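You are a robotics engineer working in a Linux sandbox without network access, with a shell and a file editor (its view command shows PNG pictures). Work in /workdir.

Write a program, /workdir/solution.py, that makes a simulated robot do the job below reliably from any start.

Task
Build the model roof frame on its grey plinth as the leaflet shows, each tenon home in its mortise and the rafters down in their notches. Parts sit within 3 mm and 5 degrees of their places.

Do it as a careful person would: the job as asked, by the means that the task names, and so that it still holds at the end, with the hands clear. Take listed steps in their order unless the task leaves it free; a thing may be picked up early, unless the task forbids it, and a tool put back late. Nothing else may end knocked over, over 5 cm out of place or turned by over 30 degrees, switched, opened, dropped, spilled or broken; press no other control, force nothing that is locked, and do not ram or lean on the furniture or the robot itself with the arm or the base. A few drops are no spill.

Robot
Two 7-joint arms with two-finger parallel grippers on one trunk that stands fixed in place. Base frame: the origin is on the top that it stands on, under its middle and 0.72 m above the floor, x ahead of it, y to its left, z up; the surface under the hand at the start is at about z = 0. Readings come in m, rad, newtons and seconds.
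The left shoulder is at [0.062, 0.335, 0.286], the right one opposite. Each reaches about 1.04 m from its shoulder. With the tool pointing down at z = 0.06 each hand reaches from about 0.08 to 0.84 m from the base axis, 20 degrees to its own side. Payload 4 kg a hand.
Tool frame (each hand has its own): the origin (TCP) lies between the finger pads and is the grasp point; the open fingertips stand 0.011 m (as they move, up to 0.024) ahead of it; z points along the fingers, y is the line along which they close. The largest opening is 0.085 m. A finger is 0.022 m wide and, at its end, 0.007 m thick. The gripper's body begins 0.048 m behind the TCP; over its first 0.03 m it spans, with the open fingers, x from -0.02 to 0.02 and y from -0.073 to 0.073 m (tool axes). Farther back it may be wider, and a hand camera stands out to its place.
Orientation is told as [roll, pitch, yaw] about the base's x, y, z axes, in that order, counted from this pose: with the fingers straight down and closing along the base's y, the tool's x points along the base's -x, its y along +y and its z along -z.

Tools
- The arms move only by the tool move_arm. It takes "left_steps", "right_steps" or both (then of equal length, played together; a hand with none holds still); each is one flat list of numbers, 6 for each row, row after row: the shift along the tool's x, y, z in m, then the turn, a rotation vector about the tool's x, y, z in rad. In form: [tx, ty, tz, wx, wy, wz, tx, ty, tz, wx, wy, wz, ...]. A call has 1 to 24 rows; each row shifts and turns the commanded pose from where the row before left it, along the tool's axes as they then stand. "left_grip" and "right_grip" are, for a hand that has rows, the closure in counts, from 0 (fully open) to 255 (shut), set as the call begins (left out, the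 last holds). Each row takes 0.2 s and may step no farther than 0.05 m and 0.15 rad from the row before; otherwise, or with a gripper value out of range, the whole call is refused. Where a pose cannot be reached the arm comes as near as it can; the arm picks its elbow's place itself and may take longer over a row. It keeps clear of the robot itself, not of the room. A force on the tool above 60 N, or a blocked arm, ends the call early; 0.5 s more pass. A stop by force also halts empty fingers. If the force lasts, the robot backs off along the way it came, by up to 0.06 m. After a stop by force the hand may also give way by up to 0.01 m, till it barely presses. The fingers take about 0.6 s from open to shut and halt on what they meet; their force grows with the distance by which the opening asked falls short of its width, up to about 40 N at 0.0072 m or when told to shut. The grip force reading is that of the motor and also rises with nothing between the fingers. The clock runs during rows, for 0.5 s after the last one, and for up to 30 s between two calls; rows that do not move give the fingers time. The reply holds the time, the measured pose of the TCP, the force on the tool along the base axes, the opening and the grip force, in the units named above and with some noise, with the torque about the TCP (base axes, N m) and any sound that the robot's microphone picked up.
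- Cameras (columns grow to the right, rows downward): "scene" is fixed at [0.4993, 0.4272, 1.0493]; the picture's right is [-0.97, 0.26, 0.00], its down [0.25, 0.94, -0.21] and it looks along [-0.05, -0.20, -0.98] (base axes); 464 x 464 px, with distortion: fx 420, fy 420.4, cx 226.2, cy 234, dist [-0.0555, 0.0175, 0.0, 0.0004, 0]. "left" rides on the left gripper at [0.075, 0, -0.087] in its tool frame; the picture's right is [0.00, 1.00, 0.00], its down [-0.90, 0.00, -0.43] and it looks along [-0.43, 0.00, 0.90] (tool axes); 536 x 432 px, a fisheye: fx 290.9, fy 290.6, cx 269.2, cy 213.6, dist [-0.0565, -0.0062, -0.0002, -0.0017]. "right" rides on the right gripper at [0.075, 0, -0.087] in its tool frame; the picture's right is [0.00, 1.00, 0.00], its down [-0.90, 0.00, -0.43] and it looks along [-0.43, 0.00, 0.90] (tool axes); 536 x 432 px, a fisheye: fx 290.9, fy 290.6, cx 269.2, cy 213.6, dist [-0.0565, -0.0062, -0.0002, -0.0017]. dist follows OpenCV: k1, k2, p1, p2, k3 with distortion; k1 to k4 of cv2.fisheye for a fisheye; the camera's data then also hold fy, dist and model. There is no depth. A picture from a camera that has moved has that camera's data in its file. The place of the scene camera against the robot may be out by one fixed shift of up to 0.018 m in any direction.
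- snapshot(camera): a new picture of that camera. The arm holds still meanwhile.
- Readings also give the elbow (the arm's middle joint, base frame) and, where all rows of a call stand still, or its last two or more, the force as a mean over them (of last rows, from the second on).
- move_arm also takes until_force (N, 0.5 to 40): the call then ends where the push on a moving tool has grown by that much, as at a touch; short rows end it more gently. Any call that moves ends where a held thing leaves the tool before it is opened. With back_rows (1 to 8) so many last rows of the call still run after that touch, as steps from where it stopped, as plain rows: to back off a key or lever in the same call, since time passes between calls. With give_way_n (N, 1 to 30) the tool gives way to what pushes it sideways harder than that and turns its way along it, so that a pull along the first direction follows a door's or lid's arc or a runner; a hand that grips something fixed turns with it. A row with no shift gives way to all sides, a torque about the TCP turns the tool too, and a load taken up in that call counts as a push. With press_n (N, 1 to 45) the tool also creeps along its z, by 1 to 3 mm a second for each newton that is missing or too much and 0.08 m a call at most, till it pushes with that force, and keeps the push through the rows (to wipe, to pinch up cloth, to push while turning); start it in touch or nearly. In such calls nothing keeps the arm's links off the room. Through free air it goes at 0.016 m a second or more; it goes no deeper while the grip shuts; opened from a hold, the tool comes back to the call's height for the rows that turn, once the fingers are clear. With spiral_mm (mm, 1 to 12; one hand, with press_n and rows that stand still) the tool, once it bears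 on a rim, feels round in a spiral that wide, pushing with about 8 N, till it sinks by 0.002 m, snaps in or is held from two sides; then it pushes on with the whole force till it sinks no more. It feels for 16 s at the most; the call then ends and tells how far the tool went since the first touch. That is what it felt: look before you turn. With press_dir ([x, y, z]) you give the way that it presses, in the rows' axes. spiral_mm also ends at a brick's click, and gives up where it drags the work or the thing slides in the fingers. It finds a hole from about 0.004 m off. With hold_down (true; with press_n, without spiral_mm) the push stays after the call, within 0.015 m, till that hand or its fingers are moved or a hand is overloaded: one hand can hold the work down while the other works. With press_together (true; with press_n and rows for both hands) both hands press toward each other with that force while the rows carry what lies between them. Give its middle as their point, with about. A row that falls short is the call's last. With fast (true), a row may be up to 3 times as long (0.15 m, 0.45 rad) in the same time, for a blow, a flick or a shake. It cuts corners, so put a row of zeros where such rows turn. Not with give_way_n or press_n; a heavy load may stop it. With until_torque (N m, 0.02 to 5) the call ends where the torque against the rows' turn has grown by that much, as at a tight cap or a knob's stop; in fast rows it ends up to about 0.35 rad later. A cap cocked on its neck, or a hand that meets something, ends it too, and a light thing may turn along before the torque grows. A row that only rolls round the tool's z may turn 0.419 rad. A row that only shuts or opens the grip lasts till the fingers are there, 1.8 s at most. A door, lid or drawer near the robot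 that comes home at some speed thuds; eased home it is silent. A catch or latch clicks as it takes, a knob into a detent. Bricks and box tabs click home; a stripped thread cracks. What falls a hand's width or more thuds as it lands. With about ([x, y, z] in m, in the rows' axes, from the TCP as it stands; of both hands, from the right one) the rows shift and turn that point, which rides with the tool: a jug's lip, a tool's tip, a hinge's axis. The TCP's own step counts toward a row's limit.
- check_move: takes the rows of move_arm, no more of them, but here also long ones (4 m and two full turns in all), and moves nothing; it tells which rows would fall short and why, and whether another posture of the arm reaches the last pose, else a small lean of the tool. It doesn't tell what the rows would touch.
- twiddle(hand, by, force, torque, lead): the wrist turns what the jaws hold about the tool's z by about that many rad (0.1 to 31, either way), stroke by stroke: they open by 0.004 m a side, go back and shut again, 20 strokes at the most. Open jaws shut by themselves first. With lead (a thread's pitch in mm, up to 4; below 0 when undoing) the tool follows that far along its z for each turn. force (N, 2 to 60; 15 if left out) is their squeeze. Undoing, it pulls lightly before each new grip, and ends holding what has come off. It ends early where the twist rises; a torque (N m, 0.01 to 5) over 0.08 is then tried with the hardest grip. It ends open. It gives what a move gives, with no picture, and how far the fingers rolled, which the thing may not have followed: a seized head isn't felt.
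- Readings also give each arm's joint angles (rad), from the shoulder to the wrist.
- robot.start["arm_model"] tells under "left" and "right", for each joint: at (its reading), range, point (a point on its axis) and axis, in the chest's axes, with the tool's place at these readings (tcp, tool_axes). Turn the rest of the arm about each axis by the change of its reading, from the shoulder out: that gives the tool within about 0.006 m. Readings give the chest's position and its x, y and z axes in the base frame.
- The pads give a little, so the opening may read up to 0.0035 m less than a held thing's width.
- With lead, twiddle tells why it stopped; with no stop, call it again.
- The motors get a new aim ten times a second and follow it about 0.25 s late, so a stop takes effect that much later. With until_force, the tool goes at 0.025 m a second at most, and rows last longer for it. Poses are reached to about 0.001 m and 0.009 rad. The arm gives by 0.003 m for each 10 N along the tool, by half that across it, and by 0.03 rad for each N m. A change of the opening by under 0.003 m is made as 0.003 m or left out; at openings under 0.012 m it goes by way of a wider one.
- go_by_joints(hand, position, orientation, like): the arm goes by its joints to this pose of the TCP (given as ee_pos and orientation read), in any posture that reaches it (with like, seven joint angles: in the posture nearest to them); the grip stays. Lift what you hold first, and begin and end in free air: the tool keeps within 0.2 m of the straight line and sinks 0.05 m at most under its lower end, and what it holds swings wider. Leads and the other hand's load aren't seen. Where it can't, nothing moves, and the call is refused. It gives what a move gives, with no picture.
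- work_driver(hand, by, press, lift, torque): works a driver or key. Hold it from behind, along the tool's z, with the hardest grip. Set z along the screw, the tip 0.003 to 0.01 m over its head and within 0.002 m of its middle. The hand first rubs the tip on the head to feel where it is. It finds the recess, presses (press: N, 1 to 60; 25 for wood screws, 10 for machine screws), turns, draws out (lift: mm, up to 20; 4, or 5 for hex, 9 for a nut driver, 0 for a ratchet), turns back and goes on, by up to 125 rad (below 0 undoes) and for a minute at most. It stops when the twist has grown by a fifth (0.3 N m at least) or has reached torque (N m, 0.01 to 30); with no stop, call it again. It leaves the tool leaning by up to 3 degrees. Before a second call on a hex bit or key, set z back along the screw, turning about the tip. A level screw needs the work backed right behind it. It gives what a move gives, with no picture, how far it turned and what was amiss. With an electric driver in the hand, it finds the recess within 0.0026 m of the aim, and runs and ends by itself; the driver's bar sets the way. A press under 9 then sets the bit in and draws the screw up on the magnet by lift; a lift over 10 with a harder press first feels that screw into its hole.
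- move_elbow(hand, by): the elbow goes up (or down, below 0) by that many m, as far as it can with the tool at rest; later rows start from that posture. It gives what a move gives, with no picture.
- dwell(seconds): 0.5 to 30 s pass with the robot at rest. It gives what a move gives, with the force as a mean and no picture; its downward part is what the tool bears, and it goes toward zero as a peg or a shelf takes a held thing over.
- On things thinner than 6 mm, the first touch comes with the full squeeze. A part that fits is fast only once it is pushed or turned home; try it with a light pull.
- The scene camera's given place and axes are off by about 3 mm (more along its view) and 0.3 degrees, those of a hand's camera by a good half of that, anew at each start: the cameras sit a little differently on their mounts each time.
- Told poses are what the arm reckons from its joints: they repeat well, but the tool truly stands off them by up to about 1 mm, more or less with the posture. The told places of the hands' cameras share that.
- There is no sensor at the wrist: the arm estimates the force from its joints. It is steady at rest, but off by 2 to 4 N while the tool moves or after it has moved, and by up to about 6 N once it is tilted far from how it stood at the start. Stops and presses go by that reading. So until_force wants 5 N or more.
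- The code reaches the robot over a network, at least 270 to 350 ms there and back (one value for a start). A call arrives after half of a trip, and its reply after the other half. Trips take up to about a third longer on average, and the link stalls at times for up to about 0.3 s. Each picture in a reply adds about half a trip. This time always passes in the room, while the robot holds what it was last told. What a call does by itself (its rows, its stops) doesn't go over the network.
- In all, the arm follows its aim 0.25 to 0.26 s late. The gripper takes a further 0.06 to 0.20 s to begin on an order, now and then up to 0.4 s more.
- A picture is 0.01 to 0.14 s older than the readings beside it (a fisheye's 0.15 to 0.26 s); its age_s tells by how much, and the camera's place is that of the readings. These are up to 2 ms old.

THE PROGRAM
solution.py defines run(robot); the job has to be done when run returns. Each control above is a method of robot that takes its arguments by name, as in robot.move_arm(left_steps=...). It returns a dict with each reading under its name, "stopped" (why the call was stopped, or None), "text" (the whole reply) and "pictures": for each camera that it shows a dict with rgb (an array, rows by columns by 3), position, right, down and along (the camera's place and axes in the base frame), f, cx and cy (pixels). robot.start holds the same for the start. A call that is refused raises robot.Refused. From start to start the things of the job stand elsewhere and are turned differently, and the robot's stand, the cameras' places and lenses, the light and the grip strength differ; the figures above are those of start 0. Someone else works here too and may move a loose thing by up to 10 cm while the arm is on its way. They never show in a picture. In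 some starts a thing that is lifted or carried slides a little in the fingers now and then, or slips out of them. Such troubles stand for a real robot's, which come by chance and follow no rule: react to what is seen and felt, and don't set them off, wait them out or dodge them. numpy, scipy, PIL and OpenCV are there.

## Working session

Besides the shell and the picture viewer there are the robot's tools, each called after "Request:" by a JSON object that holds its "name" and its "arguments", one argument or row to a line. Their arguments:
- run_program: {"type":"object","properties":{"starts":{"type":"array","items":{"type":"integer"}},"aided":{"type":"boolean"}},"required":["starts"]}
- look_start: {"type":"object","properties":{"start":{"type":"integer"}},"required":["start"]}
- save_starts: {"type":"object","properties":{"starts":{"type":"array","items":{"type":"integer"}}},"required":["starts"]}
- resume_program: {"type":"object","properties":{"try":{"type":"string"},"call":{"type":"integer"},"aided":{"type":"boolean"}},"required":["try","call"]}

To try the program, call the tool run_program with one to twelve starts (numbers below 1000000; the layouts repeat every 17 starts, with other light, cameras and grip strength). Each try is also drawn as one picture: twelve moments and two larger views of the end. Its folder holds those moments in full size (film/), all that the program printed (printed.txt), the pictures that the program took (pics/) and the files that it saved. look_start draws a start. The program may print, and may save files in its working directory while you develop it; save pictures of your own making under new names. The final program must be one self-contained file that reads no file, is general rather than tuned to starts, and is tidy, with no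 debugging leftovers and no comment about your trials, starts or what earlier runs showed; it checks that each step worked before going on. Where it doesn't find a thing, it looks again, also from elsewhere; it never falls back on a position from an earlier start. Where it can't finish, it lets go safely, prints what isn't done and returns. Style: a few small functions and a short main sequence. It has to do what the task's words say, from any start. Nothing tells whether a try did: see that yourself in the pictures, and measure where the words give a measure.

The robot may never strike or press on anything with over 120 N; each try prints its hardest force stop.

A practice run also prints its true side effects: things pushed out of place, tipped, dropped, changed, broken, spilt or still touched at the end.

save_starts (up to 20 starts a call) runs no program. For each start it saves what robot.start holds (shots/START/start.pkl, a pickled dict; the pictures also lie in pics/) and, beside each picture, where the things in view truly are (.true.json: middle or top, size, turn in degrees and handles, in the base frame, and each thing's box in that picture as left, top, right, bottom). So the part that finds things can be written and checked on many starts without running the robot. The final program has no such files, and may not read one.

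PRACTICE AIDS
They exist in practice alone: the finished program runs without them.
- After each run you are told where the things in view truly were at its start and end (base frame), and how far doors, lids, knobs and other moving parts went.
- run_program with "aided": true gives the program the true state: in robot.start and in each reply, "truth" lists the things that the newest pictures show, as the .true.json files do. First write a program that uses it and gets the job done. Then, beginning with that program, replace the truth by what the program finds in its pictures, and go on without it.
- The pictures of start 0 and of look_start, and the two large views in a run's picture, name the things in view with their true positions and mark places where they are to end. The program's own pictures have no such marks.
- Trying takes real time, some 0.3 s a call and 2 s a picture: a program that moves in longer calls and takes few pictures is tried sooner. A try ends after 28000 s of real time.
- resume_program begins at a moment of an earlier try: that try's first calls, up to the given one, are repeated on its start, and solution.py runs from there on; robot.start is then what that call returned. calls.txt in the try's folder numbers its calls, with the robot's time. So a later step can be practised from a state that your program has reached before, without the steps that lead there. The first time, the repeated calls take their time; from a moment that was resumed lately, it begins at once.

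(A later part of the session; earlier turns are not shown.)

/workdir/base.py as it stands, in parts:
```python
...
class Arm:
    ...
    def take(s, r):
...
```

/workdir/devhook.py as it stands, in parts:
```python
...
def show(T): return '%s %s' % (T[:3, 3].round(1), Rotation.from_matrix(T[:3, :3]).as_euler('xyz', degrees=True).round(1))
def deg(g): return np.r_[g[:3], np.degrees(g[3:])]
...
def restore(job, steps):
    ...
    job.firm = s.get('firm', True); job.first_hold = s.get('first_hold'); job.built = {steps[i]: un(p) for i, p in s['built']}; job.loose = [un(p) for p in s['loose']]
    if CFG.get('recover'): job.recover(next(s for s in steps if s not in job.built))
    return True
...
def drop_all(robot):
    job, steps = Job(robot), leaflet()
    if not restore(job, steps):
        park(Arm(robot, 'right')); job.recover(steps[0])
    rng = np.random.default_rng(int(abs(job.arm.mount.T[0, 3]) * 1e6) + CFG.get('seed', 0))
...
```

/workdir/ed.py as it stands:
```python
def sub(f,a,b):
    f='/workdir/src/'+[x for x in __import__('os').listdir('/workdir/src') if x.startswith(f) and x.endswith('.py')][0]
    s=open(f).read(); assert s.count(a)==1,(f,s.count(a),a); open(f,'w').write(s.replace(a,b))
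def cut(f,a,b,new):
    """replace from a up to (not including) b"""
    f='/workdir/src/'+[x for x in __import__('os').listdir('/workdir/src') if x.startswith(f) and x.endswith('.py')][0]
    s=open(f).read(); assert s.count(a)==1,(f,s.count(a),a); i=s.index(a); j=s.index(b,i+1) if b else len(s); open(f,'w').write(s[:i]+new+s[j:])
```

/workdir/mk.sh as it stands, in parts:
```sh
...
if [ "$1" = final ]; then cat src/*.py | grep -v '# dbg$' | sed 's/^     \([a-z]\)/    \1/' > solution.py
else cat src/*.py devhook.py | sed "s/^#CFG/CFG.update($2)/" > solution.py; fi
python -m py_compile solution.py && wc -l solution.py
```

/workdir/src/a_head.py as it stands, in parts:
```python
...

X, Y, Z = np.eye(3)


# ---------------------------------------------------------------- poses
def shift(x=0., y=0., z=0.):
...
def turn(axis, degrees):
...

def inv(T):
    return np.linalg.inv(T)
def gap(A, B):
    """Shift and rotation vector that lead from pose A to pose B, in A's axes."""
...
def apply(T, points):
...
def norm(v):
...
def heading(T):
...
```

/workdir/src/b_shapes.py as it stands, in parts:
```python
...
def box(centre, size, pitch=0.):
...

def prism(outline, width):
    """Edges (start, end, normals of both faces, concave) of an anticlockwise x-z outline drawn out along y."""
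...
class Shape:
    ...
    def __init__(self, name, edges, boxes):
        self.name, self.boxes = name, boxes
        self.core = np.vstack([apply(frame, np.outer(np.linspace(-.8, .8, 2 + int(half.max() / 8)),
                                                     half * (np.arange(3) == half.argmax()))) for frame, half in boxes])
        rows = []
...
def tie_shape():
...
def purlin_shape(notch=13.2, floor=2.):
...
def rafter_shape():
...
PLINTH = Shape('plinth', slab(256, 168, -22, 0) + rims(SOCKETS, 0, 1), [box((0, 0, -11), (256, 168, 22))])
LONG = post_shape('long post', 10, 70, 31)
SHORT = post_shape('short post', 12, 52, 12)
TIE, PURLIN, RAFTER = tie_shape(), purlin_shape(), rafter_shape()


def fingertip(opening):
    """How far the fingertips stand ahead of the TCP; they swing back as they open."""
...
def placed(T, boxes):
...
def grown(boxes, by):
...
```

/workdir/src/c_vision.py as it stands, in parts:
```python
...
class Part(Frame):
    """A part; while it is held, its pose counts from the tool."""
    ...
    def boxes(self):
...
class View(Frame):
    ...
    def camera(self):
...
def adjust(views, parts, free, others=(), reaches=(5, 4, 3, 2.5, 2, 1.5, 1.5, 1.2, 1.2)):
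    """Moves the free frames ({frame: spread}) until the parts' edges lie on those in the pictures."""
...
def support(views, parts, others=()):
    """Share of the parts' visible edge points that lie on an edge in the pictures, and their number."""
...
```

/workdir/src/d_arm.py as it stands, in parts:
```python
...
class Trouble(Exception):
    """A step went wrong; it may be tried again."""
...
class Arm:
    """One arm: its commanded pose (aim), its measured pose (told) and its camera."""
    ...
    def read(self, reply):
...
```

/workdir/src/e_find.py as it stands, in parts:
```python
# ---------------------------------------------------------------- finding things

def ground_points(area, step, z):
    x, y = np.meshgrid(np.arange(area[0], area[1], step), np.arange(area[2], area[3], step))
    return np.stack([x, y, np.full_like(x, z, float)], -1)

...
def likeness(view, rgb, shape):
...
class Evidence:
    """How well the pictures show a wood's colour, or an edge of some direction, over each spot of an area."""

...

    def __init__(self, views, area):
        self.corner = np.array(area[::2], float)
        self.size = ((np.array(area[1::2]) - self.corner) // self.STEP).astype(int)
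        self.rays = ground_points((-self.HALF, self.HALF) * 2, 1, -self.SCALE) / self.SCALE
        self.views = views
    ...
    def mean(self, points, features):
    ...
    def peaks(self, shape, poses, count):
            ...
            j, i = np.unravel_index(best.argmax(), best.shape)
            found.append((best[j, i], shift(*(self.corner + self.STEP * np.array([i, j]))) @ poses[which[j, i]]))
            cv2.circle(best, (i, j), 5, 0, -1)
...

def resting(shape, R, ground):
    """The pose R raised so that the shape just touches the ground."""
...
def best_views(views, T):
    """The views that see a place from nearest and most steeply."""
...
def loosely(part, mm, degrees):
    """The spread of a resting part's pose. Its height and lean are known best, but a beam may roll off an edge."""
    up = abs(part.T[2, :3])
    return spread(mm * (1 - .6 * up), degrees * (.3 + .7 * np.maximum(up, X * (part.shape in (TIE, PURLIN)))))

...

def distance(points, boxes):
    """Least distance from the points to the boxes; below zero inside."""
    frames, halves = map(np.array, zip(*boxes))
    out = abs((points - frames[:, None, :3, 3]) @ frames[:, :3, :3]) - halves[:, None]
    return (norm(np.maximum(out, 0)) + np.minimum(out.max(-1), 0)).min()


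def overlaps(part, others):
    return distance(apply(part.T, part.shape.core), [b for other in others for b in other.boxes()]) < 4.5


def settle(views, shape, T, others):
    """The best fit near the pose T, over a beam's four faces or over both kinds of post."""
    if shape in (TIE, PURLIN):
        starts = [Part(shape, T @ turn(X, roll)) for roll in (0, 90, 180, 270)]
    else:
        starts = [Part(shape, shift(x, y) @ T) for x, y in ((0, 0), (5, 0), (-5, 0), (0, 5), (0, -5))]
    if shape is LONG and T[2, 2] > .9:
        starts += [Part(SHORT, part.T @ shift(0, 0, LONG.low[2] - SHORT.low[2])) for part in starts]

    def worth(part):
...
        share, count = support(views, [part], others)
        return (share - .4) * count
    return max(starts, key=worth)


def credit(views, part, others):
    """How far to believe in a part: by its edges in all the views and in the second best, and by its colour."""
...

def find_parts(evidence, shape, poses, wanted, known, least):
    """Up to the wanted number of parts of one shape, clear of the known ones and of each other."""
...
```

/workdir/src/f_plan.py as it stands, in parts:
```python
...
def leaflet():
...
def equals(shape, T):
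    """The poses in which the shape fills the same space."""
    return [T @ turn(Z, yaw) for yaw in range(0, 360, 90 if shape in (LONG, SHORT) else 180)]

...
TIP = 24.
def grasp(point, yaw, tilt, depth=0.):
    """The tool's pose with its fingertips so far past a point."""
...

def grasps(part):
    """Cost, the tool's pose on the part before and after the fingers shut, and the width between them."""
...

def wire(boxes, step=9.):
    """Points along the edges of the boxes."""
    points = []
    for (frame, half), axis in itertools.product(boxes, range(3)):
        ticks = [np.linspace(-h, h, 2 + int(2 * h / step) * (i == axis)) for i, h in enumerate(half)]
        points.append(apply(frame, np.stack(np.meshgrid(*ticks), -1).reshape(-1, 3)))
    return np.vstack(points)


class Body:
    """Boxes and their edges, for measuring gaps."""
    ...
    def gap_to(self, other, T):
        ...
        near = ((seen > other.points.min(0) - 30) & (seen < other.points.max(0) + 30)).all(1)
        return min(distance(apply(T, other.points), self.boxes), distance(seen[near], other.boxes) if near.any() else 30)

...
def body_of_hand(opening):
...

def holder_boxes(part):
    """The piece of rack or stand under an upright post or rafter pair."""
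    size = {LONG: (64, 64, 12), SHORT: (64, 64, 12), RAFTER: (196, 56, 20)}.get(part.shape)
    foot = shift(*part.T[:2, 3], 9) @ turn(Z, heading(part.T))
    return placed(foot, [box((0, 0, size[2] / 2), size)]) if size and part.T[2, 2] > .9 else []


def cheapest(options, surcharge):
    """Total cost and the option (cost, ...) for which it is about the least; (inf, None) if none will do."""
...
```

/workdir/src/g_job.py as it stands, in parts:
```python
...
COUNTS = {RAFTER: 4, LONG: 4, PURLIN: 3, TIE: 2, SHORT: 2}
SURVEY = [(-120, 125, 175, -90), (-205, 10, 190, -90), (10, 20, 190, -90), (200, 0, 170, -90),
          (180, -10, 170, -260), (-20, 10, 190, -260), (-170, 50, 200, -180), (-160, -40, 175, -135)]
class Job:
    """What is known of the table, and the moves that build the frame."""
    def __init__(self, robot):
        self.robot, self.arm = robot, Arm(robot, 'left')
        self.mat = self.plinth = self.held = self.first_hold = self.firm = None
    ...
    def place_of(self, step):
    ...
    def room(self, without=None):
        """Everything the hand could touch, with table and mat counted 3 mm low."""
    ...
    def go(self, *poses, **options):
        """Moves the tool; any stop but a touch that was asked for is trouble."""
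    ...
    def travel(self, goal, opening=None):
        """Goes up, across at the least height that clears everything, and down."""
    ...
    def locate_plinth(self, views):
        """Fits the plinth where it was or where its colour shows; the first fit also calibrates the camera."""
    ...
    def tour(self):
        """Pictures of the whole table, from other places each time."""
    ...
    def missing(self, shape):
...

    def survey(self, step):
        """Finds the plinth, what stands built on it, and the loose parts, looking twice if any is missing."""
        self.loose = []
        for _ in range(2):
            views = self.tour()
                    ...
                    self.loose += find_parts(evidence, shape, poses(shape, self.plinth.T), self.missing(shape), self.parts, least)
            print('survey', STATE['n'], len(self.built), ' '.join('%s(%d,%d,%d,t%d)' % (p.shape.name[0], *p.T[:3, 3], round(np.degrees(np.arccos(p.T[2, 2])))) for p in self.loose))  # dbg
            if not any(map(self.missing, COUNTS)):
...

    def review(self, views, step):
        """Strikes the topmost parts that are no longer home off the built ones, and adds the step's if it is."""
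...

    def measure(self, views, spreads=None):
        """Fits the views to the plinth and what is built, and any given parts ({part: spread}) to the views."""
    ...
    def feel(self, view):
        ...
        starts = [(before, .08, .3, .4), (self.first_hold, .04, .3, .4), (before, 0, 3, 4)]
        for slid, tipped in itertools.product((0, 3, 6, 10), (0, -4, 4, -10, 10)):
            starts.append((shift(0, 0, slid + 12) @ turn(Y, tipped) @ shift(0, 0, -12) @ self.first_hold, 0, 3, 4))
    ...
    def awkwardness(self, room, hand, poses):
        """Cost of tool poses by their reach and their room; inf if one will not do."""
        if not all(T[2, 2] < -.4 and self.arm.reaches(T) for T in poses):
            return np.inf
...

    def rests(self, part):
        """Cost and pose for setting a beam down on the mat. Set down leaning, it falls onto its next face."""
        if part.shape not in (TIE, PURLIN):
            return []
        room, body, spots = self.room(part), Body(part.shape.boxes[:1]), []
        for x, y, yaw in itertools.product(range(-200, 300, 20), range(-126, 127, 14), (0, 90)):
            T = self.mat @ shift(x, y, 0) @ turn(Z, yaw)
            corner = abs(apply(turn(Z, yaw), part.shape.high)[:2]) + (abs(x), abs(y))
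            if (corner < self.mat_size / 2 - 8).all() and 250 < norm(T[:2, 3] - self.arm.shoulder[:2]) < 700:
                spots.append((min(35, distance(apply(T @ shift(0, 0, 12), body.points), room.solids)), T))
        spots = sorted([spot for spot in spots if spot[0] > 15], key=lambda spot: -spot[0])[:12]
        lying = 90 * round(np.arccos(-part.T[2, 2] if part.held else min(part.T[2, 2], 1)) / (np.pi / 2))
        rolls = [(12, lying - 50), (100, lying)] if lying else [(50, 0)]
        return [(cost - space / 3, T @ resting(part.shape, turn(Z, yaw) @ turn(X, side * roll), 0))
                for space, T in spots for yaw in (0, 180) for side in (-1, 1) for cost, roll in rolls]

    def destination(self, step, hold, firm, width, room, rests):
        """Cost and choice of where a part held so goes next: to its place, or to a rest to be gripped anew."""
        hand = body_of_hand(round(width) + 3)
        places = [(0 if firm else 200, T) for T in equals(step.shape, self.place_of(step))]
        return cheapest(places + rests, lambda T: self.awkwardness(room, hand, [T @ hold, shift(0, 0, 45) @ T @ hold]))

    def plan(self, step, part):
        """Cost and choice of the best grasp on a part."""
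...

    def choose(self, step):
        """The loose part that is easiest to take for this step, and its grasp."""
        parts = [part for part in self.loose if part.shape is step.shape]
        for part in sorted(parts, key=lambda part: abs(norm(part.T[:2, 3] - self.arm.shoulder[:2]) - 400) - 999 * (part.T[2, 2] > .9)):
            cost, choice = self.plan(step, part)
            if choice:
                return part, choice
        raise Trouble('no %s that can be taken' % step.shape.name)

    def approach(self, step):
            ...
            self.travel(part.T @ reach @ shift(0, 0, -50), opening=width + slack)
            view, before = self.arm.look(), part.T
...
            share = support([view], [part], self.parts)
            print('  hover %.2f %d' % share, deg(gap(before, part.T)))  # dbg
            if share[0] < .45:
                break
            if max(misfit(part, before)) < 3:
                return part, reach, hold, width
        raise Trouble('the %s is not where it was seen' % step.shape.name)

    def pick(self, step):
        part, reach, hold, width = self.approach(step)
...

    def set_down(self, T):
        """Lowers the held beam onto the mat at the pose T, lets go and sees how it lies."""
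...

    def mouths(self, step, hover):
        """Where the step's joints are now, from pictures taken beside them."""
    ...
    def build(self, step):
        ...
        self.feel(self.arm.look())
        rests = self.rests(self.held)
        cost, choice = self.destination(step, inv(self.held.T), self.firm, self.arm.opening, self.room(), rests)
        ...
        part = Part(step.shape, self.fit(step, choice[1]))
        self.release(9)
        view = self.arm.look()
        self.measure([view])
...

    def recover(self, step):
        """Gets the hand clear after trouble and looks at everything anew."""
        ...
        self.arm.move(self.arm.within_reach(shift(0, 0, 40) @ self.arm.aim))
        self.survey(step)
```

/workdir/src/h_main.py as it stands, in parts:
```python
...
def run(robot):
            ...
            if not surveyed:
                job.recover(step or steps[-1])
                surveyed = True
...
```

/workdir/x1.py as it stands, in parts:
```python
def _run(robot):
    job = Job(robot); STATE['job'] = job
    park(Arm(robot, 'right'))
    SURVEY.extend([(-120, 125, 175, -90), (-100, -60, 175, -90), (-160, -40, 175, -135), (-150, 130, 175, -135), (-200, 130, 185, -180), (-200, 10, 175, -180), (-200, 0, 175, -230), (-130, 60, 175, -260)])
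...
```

View /workdir/v/a.png

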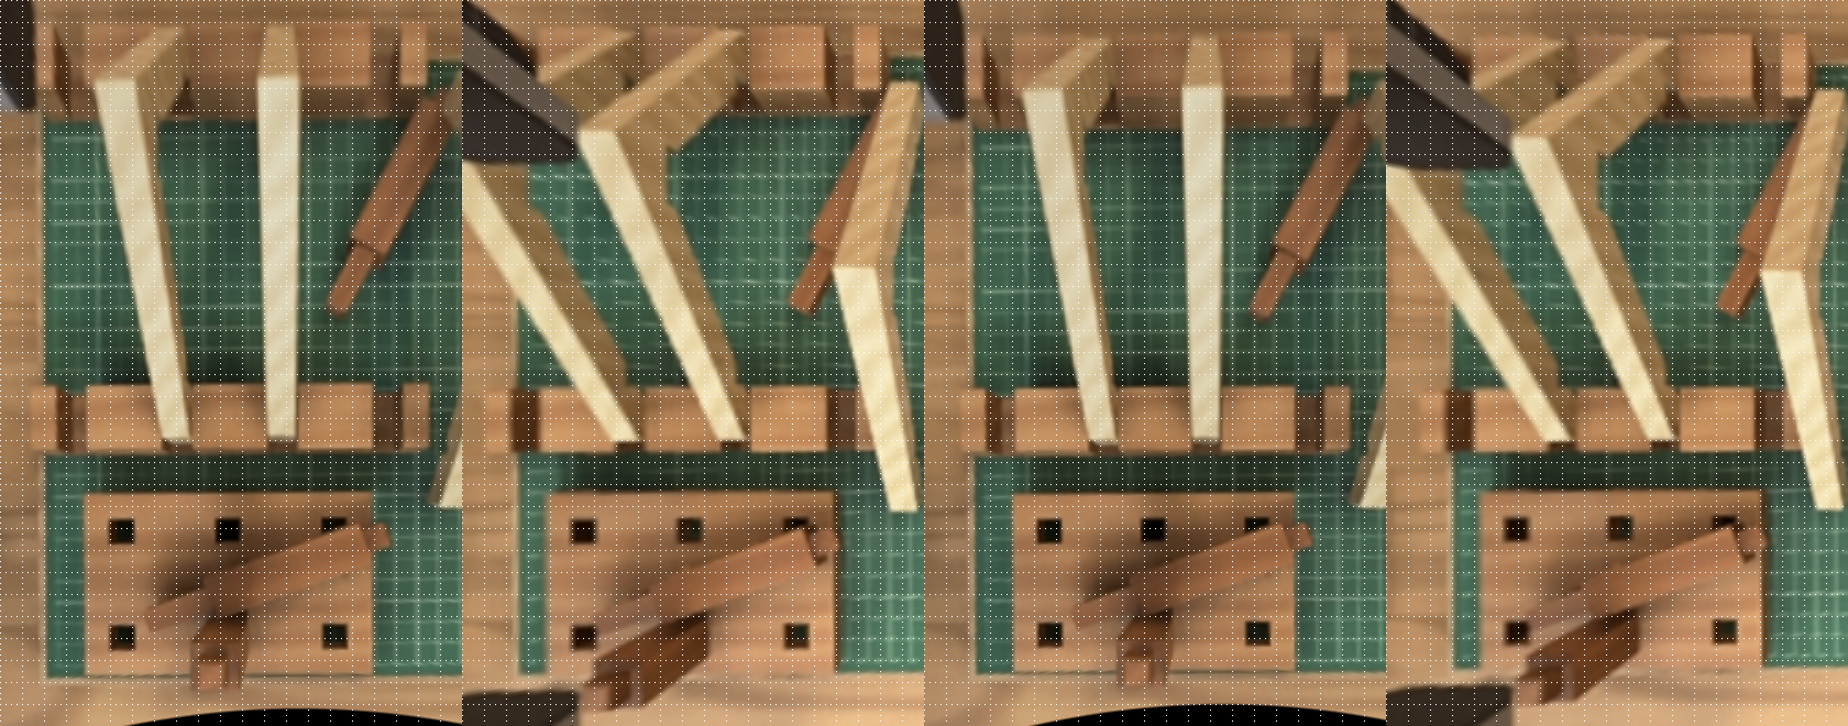

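```bash
cd /workdir && cp -r src src_bak14 && python - <<'E'
from ed import *
# ---------------- finder
sub('e','''def resting(shape, R, ground):''','''class Swarm:
    """Random search for a part in any pose, in the redrawn pictures with the known parts blanked."""

    GROUNDS = np.array([0, 9, 21, 31, 117, 133])

    def __init__(self, evidence, shape, known):
        self.shape, self.images, self.blur = shape, [], None
        self.index = RANDOM.choice(np.flatnonzero(shape.length > 4), 56, replace=False)
        for view, rgb, (xx, xy, yy), weight in zip(evidence.views, evidence.rgb, evidence.gradients, evidence.weights):
            eye, weight, colour = np.float32(view.camera()[:3, 3]), weight.copy(), likeness(view, rgb, shape)
            for solid in [b for part in known if part.shape is not PLINTH and not part.held for b in part.boxes()]:
                cv2.fillConvexPoly(weight, cv2.convexHull(self.pixels(eye, wire(grown([solid], 1), 999))[1]), 0)
            strength = np.sqrt(xx + yy)
            gain = np.maximum(strength - 3, 0) / (strength + 7) / (xx + yy + 1e-6) * cv2.dilate(colour, np.ones((5, 5))) ** .5
            contrast = np.maximum(colour - .8 * cv2.GaussianBlur(colour, (0, 0), 15), 0)
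            self.images.append((eye, np.dstack([yy - xx, -2 * xy]) * gain[..., None], contrast, weight))

    @staticmethod
    def pixels(eye, points):
        rays = (points[..., :2] - eye[:2]) / np.maximum(eye[2] - points[..., 2:], 9)
        return rays, np.clip(Evidence.HALF + .5 + Evidence.SCALE * rays, 0, 2 * Evidence.HALF - 1).astype(np.int32)

    def focus(self, blur):
        """Makes the maps of edge direction, colour and weight; without a blur only the colour will count."""
        self.blur, self.maps = blur, []
        for eye, edges, colour, weight in self.images:
            near, wide = (cv2.GaussianBlur(edges, (0, 0), sigma) for sigma in (.1 + .6 * blur, 2 + 2.5 * blur))
            self.maps.append((eye, np.dstack([(near - .8 * wide) * weight[..., None], colour * weight, weight])))

    def look(self, points):
        for eye, image in self.maps:
            rays, ij = self.pixels(eye, points)
            yield eye, rays, image.reshape(-1, 4).take(ij[..., 1] * len(image) + ij[..., 0], 0)

    def colour(self, points):
        total = sum(found for _, _, found in self.look(points))
        return total[..., 2] / (total[..., 3] + .3)

    def score(self, poses):
        shape, R, t = self.shape, np.float32(poses[:, :3, :3]).transpose(0, 2, 1), np.float32(poses[:, None, :3, 3])
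        colour = self.colour(np.float32(shape.core) @ R + t).mean(1)
        sunk = np.minimum((poses[:, 2] @ shape.corners.T).min(1) + 2, 0) / 100
        if not self.blur:
            return colour + sunk
        points, tangents, *normals = (np.float32(a[self.index]) @ R for a in (shape.points, shape.tangents, shape.n1, shape.n2))
        total, weights = 0, 0
        for eye, rays, found in self.look(points + t):
            front = np.maximum(*(np.einsum('nmi,nmi->nm', eye - t - points, n) for n in normals)) > 0
            u, v = np.moveaxis(tangents[..., :2] + tangents[..., 2:] * rays, -1, 0)
            total += front * (found[..., 0] * (u * u - v * v) + found[..., 1] * 2 * u * v) / (u * u + v * v + .02)
            weights += front * found[..., 3]
        return (.15 + colour) * total.sum(1) / (weights.sum(1) + 20) + sunk

    def seeds(self, count):
        """Poses on the wood's colour, most of them nearly level and resting on something."""
        spots = np.float32(RANDOM.uniform((*TABLE[::2], 0), (*TABLE[1::2], 170), (2 * count, 3)))
        chance = self.colour(spots).astype(float) ** 3
        yaws, tilts = Z * RANDOM.uniform(0, 7, (count, 1)), RANDOM.normal(0, (.7, .7, 0), (count, 3)) * RANDOM.random((count, 1)) ** 3
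        R = Rotation.from_rotvec(yaws) * Rotation.from_rotvec(tilts) * Rotation.create_group('O')[RANDOM.integers(24, size=count)]
        poses = batch(R, RANDOM.choice(spots, count, p=chance / chance.sum()) - R.apply(RANDOM.choice(self.shape.core, count)))
        over = (poses[:, 2] @ self.shape.corners.T).min(1)[:, None] - self.GROUNDS
        poses[:, 2, 3] -= over[np.arange(count), abs(over).argmin(1)] * (RANDOM.random(count) < .8)
        return poses

    def shaken(self, poses, mm):
        """The poses, each shifted, turned or flipped about one of the shape's boxes."""
        count = len(poses)
        frames, halves = (np.array(a)[RANDOM.integers(len(a), size=count)] for a in zip(*self.shape.boxes))
        step = RANDOM.normal(0, mm, (count, 6)) * RANDOM.random((count, 1)) * (RANDOM.random((count, 6)) < .45)
        flip = RANDOM.choice(np.eye(3), count) * RANDOM.choice(4, (count, 1), p=(.91, .03, .03, .03)) * np.pi / 2
        lever = np.sqrt(norm(halves)[:, None] ** 2 - halves ** 2) + 5
        return poses @ frames @ batch(Rotation.from_rotvec(step[:, 3:] / lever + flip), step[:, :3] * (1 + halves / 40)) @ inv(frames)

    def peaks(self, count):
        """The best few poses that differ; the better ones breed as the search narrows."""
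        self.focus(0)
        poses = self.seeds(300000)
        for blur, keep, mm, rounds in ((0, 15000, 10, 15), (3, 6000, 8, 25), (2, 2000, 6, 40), (1, 600, 5, 60), (1, 200, 5, 100)):
            self.focus(blur)
            best = np.concatenate([self.score(some) for some in np.array_split(poses, 20)])
            order = np.argsort(-best)[np.arange(keep) if keep > 2000 else np.arange(keep) ** 2 // keep]
            poses, best = poses[order], best[order]
            for _ in range(rounds):
                tried = self.shaken(poses, mm)
                score = self.score(tried)
                poses, best = np.where((score > best)[:, None, None], tried, poses), np.maximum(score, best)
        found = []
        for T in poses[np.argsort(-best)]:
            if all(norm(self.shape.corners @ (T - other).T).mean() > 4 for other in found):
                found.append(T)
        return found[:count]


def resting(shape, R, ground):''')
sub('e','''        frames, halves = (np.array(a)[RANDOM.integers(len(a), size=count)] for a in zip(*self.shape.boxes))
''','''        which = RANDOM.integers(len(self.shape.boxes), size=count)
        frames, halves = (np.array(a)[which] for a in zip(*self.shape.boxes))
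''')
sub('e','''# ---------------------------------------------------------------- finding things
''','''# ---------------------------------------------------------------- finding things

TABLE = 100, 1050, -20, 440

''')
sub('e',"found.append((best[j, i], shift(*(self.corner + self.STEP * np.array([i, j]))) @ poses[which[j, i]]))","found.append(shift(*(self.corner + self.STEP * np.array([i, j]))) @ poses[which[j, i]])")
sub('e','''    def __init__(self, views, area):
        self.corner = np.array(area[::2], float)
        self.size = ((np.array(area[1::2]) - self.corner) // self.STEP).astype(int)
''','''    def __init__(self, views):
        self.corner = np.array(TABLE[::2], float)
        self.size = ((np.array(TABLE[1::2]) - self.corner) // self.STEP).astype(int)
''')
sub('e','over each spot of an area.','over each spot of the table.')
cut('e','def distance(','def credit','''def distance(points, boxes):
    """Each point's least distance to the boxes; below zero inside."""
    frames, halves = map(np.array, zip(*boxes))
    out = abs((points - frames[:, None, :3, 3]) @ frames[:, :3, :3]) - halves[:, None]
    return (norm(np.maximum(out, 0)) + np.minimum(out.max(-1), 0)).min(0)


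def overlaps(part, others):
    return (distance(apply(part.T, part.shape.core), [b for other in others for b in other.boxes()]) < 4.5).mean() > .35


def settle(views, shape, T, others):
    """The best fit near the pose T, also over a beam's four faces or over both kinds of upright post."""
    starts = [Part(shape, shift(x, y) @ T) for x, y in ((0, 0), (5, 0), (-5, 0), (0, 5), (0, -5))]
    if shape in BEAMS:
        starts = starts[:1] + [Part(shape, T @ turn(X, roll)) for roll in (90, 180, 270)]
    if shape is LONG and T[2, 2] > .9:
        starts += [Part(SHORT, part.T @ shift(0, 0, LONG.low[2] - SHORT.low[2])) for part in starts]

    def worth(part):
        adjust(views, [part], {part: loosely(part, 4, 5)}, others, (4, 3, 3, 2, 2, 1.5, 1.2))
        share, count = support(views, [part], others)
        return (share - .4) * count
    return max(starts, key=worth)


''')
cut('e','def find_parts(',None,'''def find_parts(views, shape, guesses, wanted, known, least):
    """Up to the wanted number of parts of one shape, clear of the known ones and of each other."""
    fits, found = [], []
    for T in guesses:
        if not overlaps(Part(shape, T), known + [part for value, part in fits if value > .76]):
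            part = settle(best_views(views, T), shape, T, known)
            fits.append((credit(best_views(views, T), part, known), part))
    for value, part in sorted(fits, key=lambda fit: -fit[0]):
        if value > least and part.shape is shape and len(found) < wanted and not overlaps(part, known + found):
            part.value = value  # dbg
            found.append(part)
    return found


def usual_poses(shape, plinth):
    """Posts and rafters in their holders, which are square to the plinth, and beams on the table or mat."""
    if shape in BEAMS:
        return [resting(shape, turn(Z, yaw), ground) for yaw in np.arange(0, 180, 1.) for ground in (1, 10)]
    return [resting(shape, turn(Z, heading(plinth) + 90 * (shape is RAFTER)), 11)]


''')
sub('e',"(part.shape in (TIE, PURLIN))","(part.shape in BEAMS)")
sub('a','''X, Y, Z = np.eye(3)
''','''X, Y, Z = np.eye(3)
RANDOM = np.random.default_rng(0)
''')
sub('a','''def inv(T):''','''def batch(rotations, shifts):
    poses = np.tile(np.eye(4), (len(shifts), 1, 1))
    poses[:, :3, :3], poses[:, :3, 3] = rotations.as_matrix(), shifts
    return poses


def inv(T):''')
sub('b','''TIE, PURLIN, RAFTER = tie_shape(), purlin_shape(), rafter_shape()
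''','''TIE, PURLIN, RAFTER = tie_shape(), purlin_shape(), rafter_shape()
POSTS, BEAMS = (LONG, SHORT), (TIE, PURLIN)
''')
cut('f','def wire(','class Body','')
sub('b','''def prism(outline''','''def wire(boxes, step=9.):
    """Points along the edges of the boxes."""
    points = []
    for (frame, half), axis in itertools.product(boxes, range(3)):
        ticks = [np.linspace(-h, h, 2 + int(2 * h / step) * (i == axis)) for i, h in enumerate(half)]
        points.append(apply(frame, np.stack(np.meshgrid(*ticks), -1).reshape(-1, 3)))
    return np.unique(np.vstack(points), axis=0)


def prism(outline''')
sub('b','''        self.name, self.boxes = name, boxes
''','''        self.name, self.boxes = name, boxes
        self.corners = np.insert(wire(boxes, 999), 3, 1, axis=1)
''')
# ---------------- planner
sub('f',"90 if shape in (LONG, SHORT) else 180","90 if shape in POSTS else 180")
cut('f','def grasps(','class Body','''def post_grasps(part):
    """Across the body, best below the upper shoulder and in line with the post."""
    frame, half = part.shape.boxes[1]
    for along, yaw, tilt, depth in itertools.product((1, 0, -1), range(0, 360, 90), range(-180, 180, 10), (6, 0, -3)):
        hold = frame @ grasp((0, 0, along * (half[2] - 12)), yaw, tilt, depth)
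        yield abs(tilt) / 5 + 6 - depth + 5 * (1 - along), hold, hold, 18


def rafter_grasps(part):
    """By the faces at the apex, or else by the edges of a leg."""
    for yaw, tilt in itertools.product((0, 180), range(-50, 51, 10)):
        yield abs(tilt) / 5, *[grasp((0, 0, 39), yaw, tilt)] * 2, 12
    for (leg, _), side, along, yaw, tilt in itertools.product(RAFTER.boxes[:2], (-90, 90), (-16, 0, 16), (0, 180), range(-50, 51, 10)):
        hold = leg @ turn(X, side) @ grasp((along, 0, 11 * abs(np.sin(np.radians(tilt))) - 4), yaw, tilt)
        yield 25 + abs(tilt) / 10 + along * leg[0, 3] / 200, hold, hold, 16.4


def beam_grasps(part):
    """Across the upper face. A beam that lies far off turns into fingers that lean or stand askew, or has notches."""
    face = max(range(0, 360, 90), key=lambda roll: (part.T @ turn(X, roll))[2, 2])
    wide, tall = (8, 9) if face % 180 else (9, 8)
    turns = [(lean, 0) for lean in range(-24, 25, 3)] + [(0, skew) for skew in (-45, -30, 30, 45)]
    for (lean, skew), catch in itertools.product(turns, (13, 10, 7.5, 5.5)):
        sin, cos = abs(np.sin(np.radians(lean))), np.cos(np.radians(lean))
        width = 2 * (wide * cos + tall * sin) / np.cos(np.radians(skew)) + 22 * abs(np.tan(np.radians(skew)))
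        upright, leaning = turn(X, face), turn(X, face + lean)
        for along, yaw, tilt in itertools.product(np.linspace(-.75, .75, 7), (0, 180), range(-45, 46, 15)):
            point = along * part.shape.high[0], 0, tall * cos - wide * sin - catch + 11 * abs(np.sin(np.radians(tilt)))
            cost = abs(lean) + abs(skew) + abs(tilt) / 4 + 10 * abs(along) + (abs(catch - 5.5) if face else 90 / catch - 7)
            yield cost, leaning @ grasp(point, yaw + skew, tilt), upright @ grasp(point, yaw, tilt), width
    for yaw, tilt in itertools.product((90, 270) * (part.shape is PURLIN), [*range(-55, -10, 5), *range(15, 60, 5)]):
        in_notches = grasp((0, 0, 3.2), yaw, tilt, TIP - fingertip(66)) @ shift(11 * np.sign(tilt), 0, 0)
        yield 10 + abs(tilt) / 5, in_notches, in_notches, 67


def grasps(part):
    """Cost, the tool's pose on the part before and after the fingers shut, and the width between them."""
    return (post_grasps if part.shape in POSTS else beam_grasps if part.shape in BEAMS else rafter_grasps)(part)


def is_firm(shape, hold):
    """Whether a grasp is good enough to fit the part with."""
    x, y, z = apply(hold, (0, 0, TIP))
    square = abs(hold[1, 1]) > .998
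    return shape in POSTS or square and (shape is RAFTER or abs(x) < 40 and z < 1 and hold[2, 2] < -.94)


def lays(part):
    """Cost and pose for letting a part go on the mat, and by how much it then rolls onto its next face."""
    if part.shape not in BEAMS:
        return [(50, turn(Y, 90 * (part.shape in POSTS)), 0)]
    lying = 90 * round(np.arccos(np.clip(-part.T[2, 2] if part.held else part.T[2, 2], -1, 1)) / (np.pi / 2))
    return [(12, turn(X, lying - 50), -40), (100, turn(X, lying), 0)] if lying else [(50, np.eye(4), 0)]


def rolled(shape, T, degrees):
    """The pose T after the part has rolled about its lowest edge."""
    edge = shape.points[apply(T, shape.points)[:, 2].argmin()]
    return T @ shift(*edge) @ turn(X, degrees * np.sign(T[2, 1])) @ shift(*-edge)


''')
sub('f',"return min(distance(apply(T, other.points), self.boxes), distance(seen[near], other.boxes) if near.any() else 30)",
        "return min(distance(apply(T, other.points), self.boxes).min(), distance(seen[near], other.boxes).min(initial=30))")
cut('f','def holder_boxes','def cheapest','''def holder_boxes(part):
    """The pieces of rack or stand under an upright post or rafter pair."""
    bars = [box((x, 0, 12), (28, 47, 25)) for x in (-79, 79)]
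    pieces = [box((0, 0, 6), (49, 49, 12))] * (part.shape in POSTS) + bars * (part.shape is RAFTER)
    return placed(shift(*part.T[:2, 3], 9) @ turn(Z, heading(part.T)), pieces) * (part.T[2, 2] > .9).item()


''')
# ---------------- job
cut('g','        self.loose = []\n        for _ in range(2):','            print(\'survey\'','''        before, self.loose = self.loose, []
        for _ in range(2):
            views = self.tour()
            self.locate_plinth(views)
            self.review(views)
            evidence = Evidence(views)
            for least, shape in itertools.product((SURE, .62, .5), COUNTS):
                if self.missing(shape):
                    guesses = [part.T for part in before if part.shape is shape]
                    guesses += evidence.peaks(shape, usual_poses(shape, self.plinth.T), self.missing(shape) + 12)
                    guesses += Swarm(evidence, shape, self.parts).peaks(12) if least < SURE else []
                    self.loose += find_parts(views, shape, guesses, self.missing(shape), self.parts, least)
''')
sub('g',"def survey(self, step):","def survey(self):")
sub('g',"% (p.shape.name[0], *p.T[:3, 3], round(","% (p.shape.name[0] + '%.2f' % p.value, *p.T[:3, 3], round(")
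sub('g','''SURVEY = [''','''SURE = .7
SURVEY = [''')
cut('g','    def review(','    def measure','''    def review(self, views):
        """Strikes the topmost parts that are no longer home off the built ones, and adds any that are."""
        ready = [step for step in self.steps if all(c is None or c in self.built for c in step.carriers)]
        for step in ready[::-1]:
            if not any(step in other.carriers for other in self.built):
                part = self.built.pop(step, None) or Part(step.shape, self.place_of(step))
                if self.missing(step.shape) and self.is_seated(step, part, best_views(views, part.T)):
                    self.built[step] = part

''')
sub('g',"self.robot, self.arm = robot, Arm(robot, 'left')","self.robot, self.arm, self.steps = robot, Arm(robot, 'left'), leaflet()")
sub('g',"itertools.product((0, 3, 6, 10), (0, -4, 4, -10, 10))","itertools.product((0, 3, 6, 10, -5), (0, -4, 4, -10, 10))")
cut('g','    def rests(','    def plan(','''    def rests(self, part):
        """Cost, pose and roll for setting a part down on a free spot of the mat, to be gripped anew."""
        shape, solids, spots, chosen = part.shape, self.room(part).solids, [], []
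        lying = wire(placed(resting(shape, lays(part)[0][1], 0), shape.boxes[:2]), 15)
        for x, y, yaw in itertools.product(range(-200, 300, 20), range(-126, 127, 14), (0, 90)):
            T, inland = self.mat @ shift(x, y, 0) @ turn(Z, yaw), self.mat_size / 2 - abs(apply(turn(Z, yaw), lying)[:, :2] + (x, y))
            if inland.min() > 8 and 250 < norm(T[:2, 3] - self.arm.shoulder[:2]) < 700:
                spots.append((min(45, distance(apply(T, lying), solids).min()) + min(inland.min(), 60) / 6, T))
        for space, T in sorted(spots, key=lambda spot: -spot[0]):
            if space > 22 and all(norm(gap(T, other) * (1, 1, 1, 99, 99, 99)) > 40 for _, other in chosen):
                chosen.append((space + 5 * RANDOM.random(), T))
        return [(cost - space / 4, pose, roll) for space, T in chosen[:12] for cost, lay, roll in lays(part)
                for yaw in (0, 180) for pose in equals(shape, T @ resting(shape, turn(Z, yaw) @ lay, 0))]

    def destination(self, step, hold, firm, width, room, rests):
        """Cost and choice of where a part held so goes next: to its place, or to a rest."""
        hand = body_of_hand(round(width) + 3)
        places = [(0, T, None) for T in equals(step.shape, self.place_of(step))] * bool(firm)
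        return cheapest(places + rests, lambda T, _: self.awkwardness(room, hand, [T @ hold, shift(0, 0, 45) @ T @ hold]))

''')
sub('g',"T[2, 2] < -.4 and","T[2, 2] < -.33 and")
cut('g','    def choose(','            cost, choice = self.plan','''    def choose(self, step):
        """The loose part that is in the way on the plinth, or else the handiest, for this step, and its grasp."""
        def rank(part):
            on_plinth = (abs(apply(inv(self.plinth.T), part.T[:3, 3])[:2]) < PLINTH.high[:2]).all()
            return abs(norm(part.T[:2, 3] - self.arm.shoulder[:2]) - 400) - 999 * on_plinth

        for part in sorted([part for part in self.loose if part.shape is step.shape], key=rank):
''')
cut('g','''            view, before = self.arm.look(), part.T''','''            if max(misfit''','''            view, before = self.arm.look(), part.T
            adjust([view], [part], {part: loosely(part, 2, 1.5)}, self.parts)
            others = [other for other in self.parts if other is not part]
            if support([view], [part], others)[0] < .65:
                part.T = max([part.T] + [rival.T for rival in find_parts([view] * 2, part.shape, [part.T], 1, others, 0)],
                             key=lambda T: support([view], [Part(part.shape, T)], others))
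            share = support([view], [part], self.parts)
            print('  hover %.2f %d' % share, deg(gap(before, part.T)))  # dbg
            if share[0] < .45:
                break
''')
cut('g','    def set_down(','    def mouths','''    def set_down(self, T, roll):
        """Lowers the held part onto the mat at the pose T and lets go."""
        shape = self.held.shape
        self.travel(shift(0, 0, 15) @ T @ inv(self.held.T))
        self.feel(self.arm.look())
        self.go(shift(0, 0, -1.5) @ T @ inv(self.held.T), until_force=8)
        print('  down', deg(gap(T, self.arm.told @ self.held.T)), self.arm.force)  # dbg
        self.release(4 if roll or self.arm.opening > 30 else 9)
        self.loose.append(Part(shape, rolled(shape, T, roll)))
        print('  lies', show(self.loose[-1].T))  # dbg

''')
cut('g','''        rests = self.rests(self.held)''','''        self.release(9)\n        view''','''        cost, choice = self.destination(step, inv(self.held.T), self.firm, self.arm.opening, self.room(), self.rests(self.held))
        if choice is None:
            raise Trouble('the %s cannot be brought anywhere as it is held' % step.shape.name)
        _, place, roll = choice
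        print('  destination %.1f' % cost, show(place), 'hold', show(inv(self.held.T) @ turn(Y, 180)))  # dbg
        if roll is not None:
            return self.set_down(place, roll)
        part = Part(step.shape, self.fit(step, place))
''')
sub('g',"def recover(self, step):","def recover(self):")
sub('g',"        self.survey(step)\n","        self.survey()\n")
sub('h',"job, steps = Job(robot), leaflet()","job = Job(robot)\n    steps = job.steps")
sub('h',"job.recover(step or steps[-1])","job.recover()")
s=open('devhook.py').read()
s=s.replace("job.recover(next(s for s in steps if s not in job.built))","job.recover()").replace("job, steps = Job(robot), leaflet()","job = Job(robot); steps = job.steps").replace("job.recover(steps[0])","job.recover()")
open('devhook.py','w').write(s)
E
cat > t25.py <<'E'
# offline survey of cached tours: python t25.py RUN tours [plan]
from t21 import *
job,get,n=tours(sys.argv[1])
for k in map(int,sys.argv[2].split(',')):
    views,truth=get(k); job.tour=lambda:views; t0=time.time()
    import io,contextlib; buf=io.StringIO()
    with contextlib.redirect_stdout(buf): job.survey()
    err=lambda p: min([norm(p.T[:3,3]-c) for s,c,_ in truth if s is p.shape]+[99])
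    print(k,'%.0fs'%(time.time()-t0),'built',len(job.built),'missing',[s.name for s in COUNTS if job.missing(s)],'ghost seats',max([l.split()[3] for l in buf.getvalue().split('\n') if 'seated' in l]),' '.join('%s%.2f'%(p.shape.name[0],p.value)+('(!%.0f)'%err(p))*int(err(p)>3) for p in job.loose),flush=True)
    if len(sys.argv)>3:
        for p in job.loose:
            if p.T[2,2]<.995 and p.shape not in BEAMS or p.T[2,3]>20 and p.shape in BEAMS:
                t0=time.time(); step=[s for s in job.steps if s.shape is p.shape][0]; c,ch=job.plan(step,p)
                print('    ',show(p.T),p.shape.name,'%.0fs'%(time.time()-t0),'%.0f'%c,ch and (show(ch[1]@turn(Y,180)),ch[4]),flush=True)
E
(python t25.py 015_start34 0,4,12 plan > /tmp/o1 2>&1 & python t25.py 015_start39 0,3,12 plan > /tmp/o2 2>&1; wait; cat /tmp/o1 /tmp/o2)
```

```text
0 26s built 0 missing [] ghost seats 0.20 r0.86 r0.83 r0.76 r0.74 l0.81 l0.78 l0.74 l0.73 n0.97 n0.90 n0.90 t0.93 t0.90 s0.74 s0.70
4 91s built 0 missing [] ghost seats 0.21 r0.84 r0.83 r0.82 r0.75 n0.93 n0.91 n0.86 t0.92 t0.90 s0.79 s0.71 l0.82 l0.88 l0.88 l0.73
     [316.89 143.    18.18] [  75.52   89.37 -166.87] long post 2s inf None
     [469.37 207.16  40.46] [ -89.88   -0.27 -122.7 ] long post 1s 23 ('[ -0.   -20.68  29.86] [  0.  50. -90.]', 12)
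     [656.52 130.91  18.18] [-105.04   89.13  171.61] long post 1s 20 ('[-16.91   0.    18.66] [  0. -70.   0.]', 12)
     [260.73 312.65  31.02] [-90.08   0.48  67.79] long post 1s 75 ('[ -0.   -22.55 -18.71] [-180.  -70.  -90.]', 12)
12 60s built 0 missing [] ghost seats 0.22 r0.84 r0.80 l0.89 l0.71 l0.71 n0.92 n0.91 n0.87 t0.88 t0.88 s0.79 r0.93 r0.92 l0.77 s0.80
     [656.44 130.95  18.29] [-104.26   88.89  172.39] long post 0s 20 ('[-16.91   0.    18.66] [  0. -70.   0.]', 12)
     [469.35 207.21  40.64] [ -89.77   -0.13 -122.75] long post 2s inf None
     [260.65 311.58  30.74] [-91.    -0.9   69.28] long post 1s 74 ('[ -0.   -22.55 -18.71] [-180.  -70.  -90.]', 12)
     [343.29 195.83  74.41] [ 0.03  5.89 90.89] rafter pair 0s 0 ('[-0.  0. 63.] [ 0. -0.  0.]', 12)
     [481.85 163.14  76.32] [-0.   -7.49 89.9 ] rafter pair 0s 0 ('[-0.  0. 63.] [ 0. -0.  0.]', 12)
     [317.3  141.48  17.53] [  89.47   88.36 -152.59] long post 2s inf None
0 13s built 0 missing [] ghost seats 0.20 r0.85 r0.83 r0.78 r0.71 l0.77 l0.77 l0.75 l0.72 n0.95 n0.89 n0.88 t0.92 t0.90 s0.76 s0.75
3 65s built 0 missing [] ghost seats 0.21 r0.84 r0.79 r0.77 r0.72 l0.77 n0.94 n0.89 n0.88 t0.94 t0.93 s0.78 s0.70 l0.85 l0.77 l0.71
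<sys>:0: UserWarning: Gimbal lock detected. Setting third angle to zero since it is not possible to uniquely determine all angles.
     [416.78 297.36  23.79] [162.26 -79.7    0.07] long post 2s 87 ('[ 27.    0.  -10.5] [-0. 90.  0.]', 5.5)
     [367.49 294.77  68.29] [11.83 -0.11 87.43] long post 0s 0 ('[-0.  -0.  30.5] [ 0. -0. 90.]', 12)
     [328.34 298.07  70.23] [21.53  1.62 85.95] long post 0s 2 ('[-0.  -0.  30.5] [ 0. -0. 90.]', 12)
12 105s built 0 missing [] ghost seats 0.25 r0.88 r0.80 n0.91 n0.88 n0.84 t0.72 s0.78 r0.90 r0.90 l0.68 l0.66 t0.89 l0.77 l0.76 s0.79
     [667.77 153.65  76.1 ] [-0.05 -7.37 86.42] rafter pair 0s 0 ('[-0.  0. 63.] [ 0. -0.  0.]', 12)
     [448.27 215.49  76.14] [ 0.06  7.34 86.8 ] rafter pair 0s 0 ('[-0.  0. 63.] [ 0. -0.  0.]', 12)
     [403.48 290.29  25.09] [101.68  -4.61 105.72] long post 3s inf None
     [624.36 206.92  40.42] [89.83  0.05 98.54] tie beam 7s 106 ('[56.25 27.5  -0.  ] [ 90.   0. 180.]', 12)
     [421.2  316.64  23.4 ] [-100.07   -1.91  -89.35] long post 2s inf None
     [315.49 328.76  65.9 ] [  1.52 -43.41 -94.16] long post 1s 5 ('[-0.   0.  30.5] [ 0. -0.  0.]', 12)
     [312.86 356.04  50.49] [ 10.32  -0.4  177.74] short post 1s 8 ('[-0. -0. 32.] [ 0. -0. 90.]', 12)
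```

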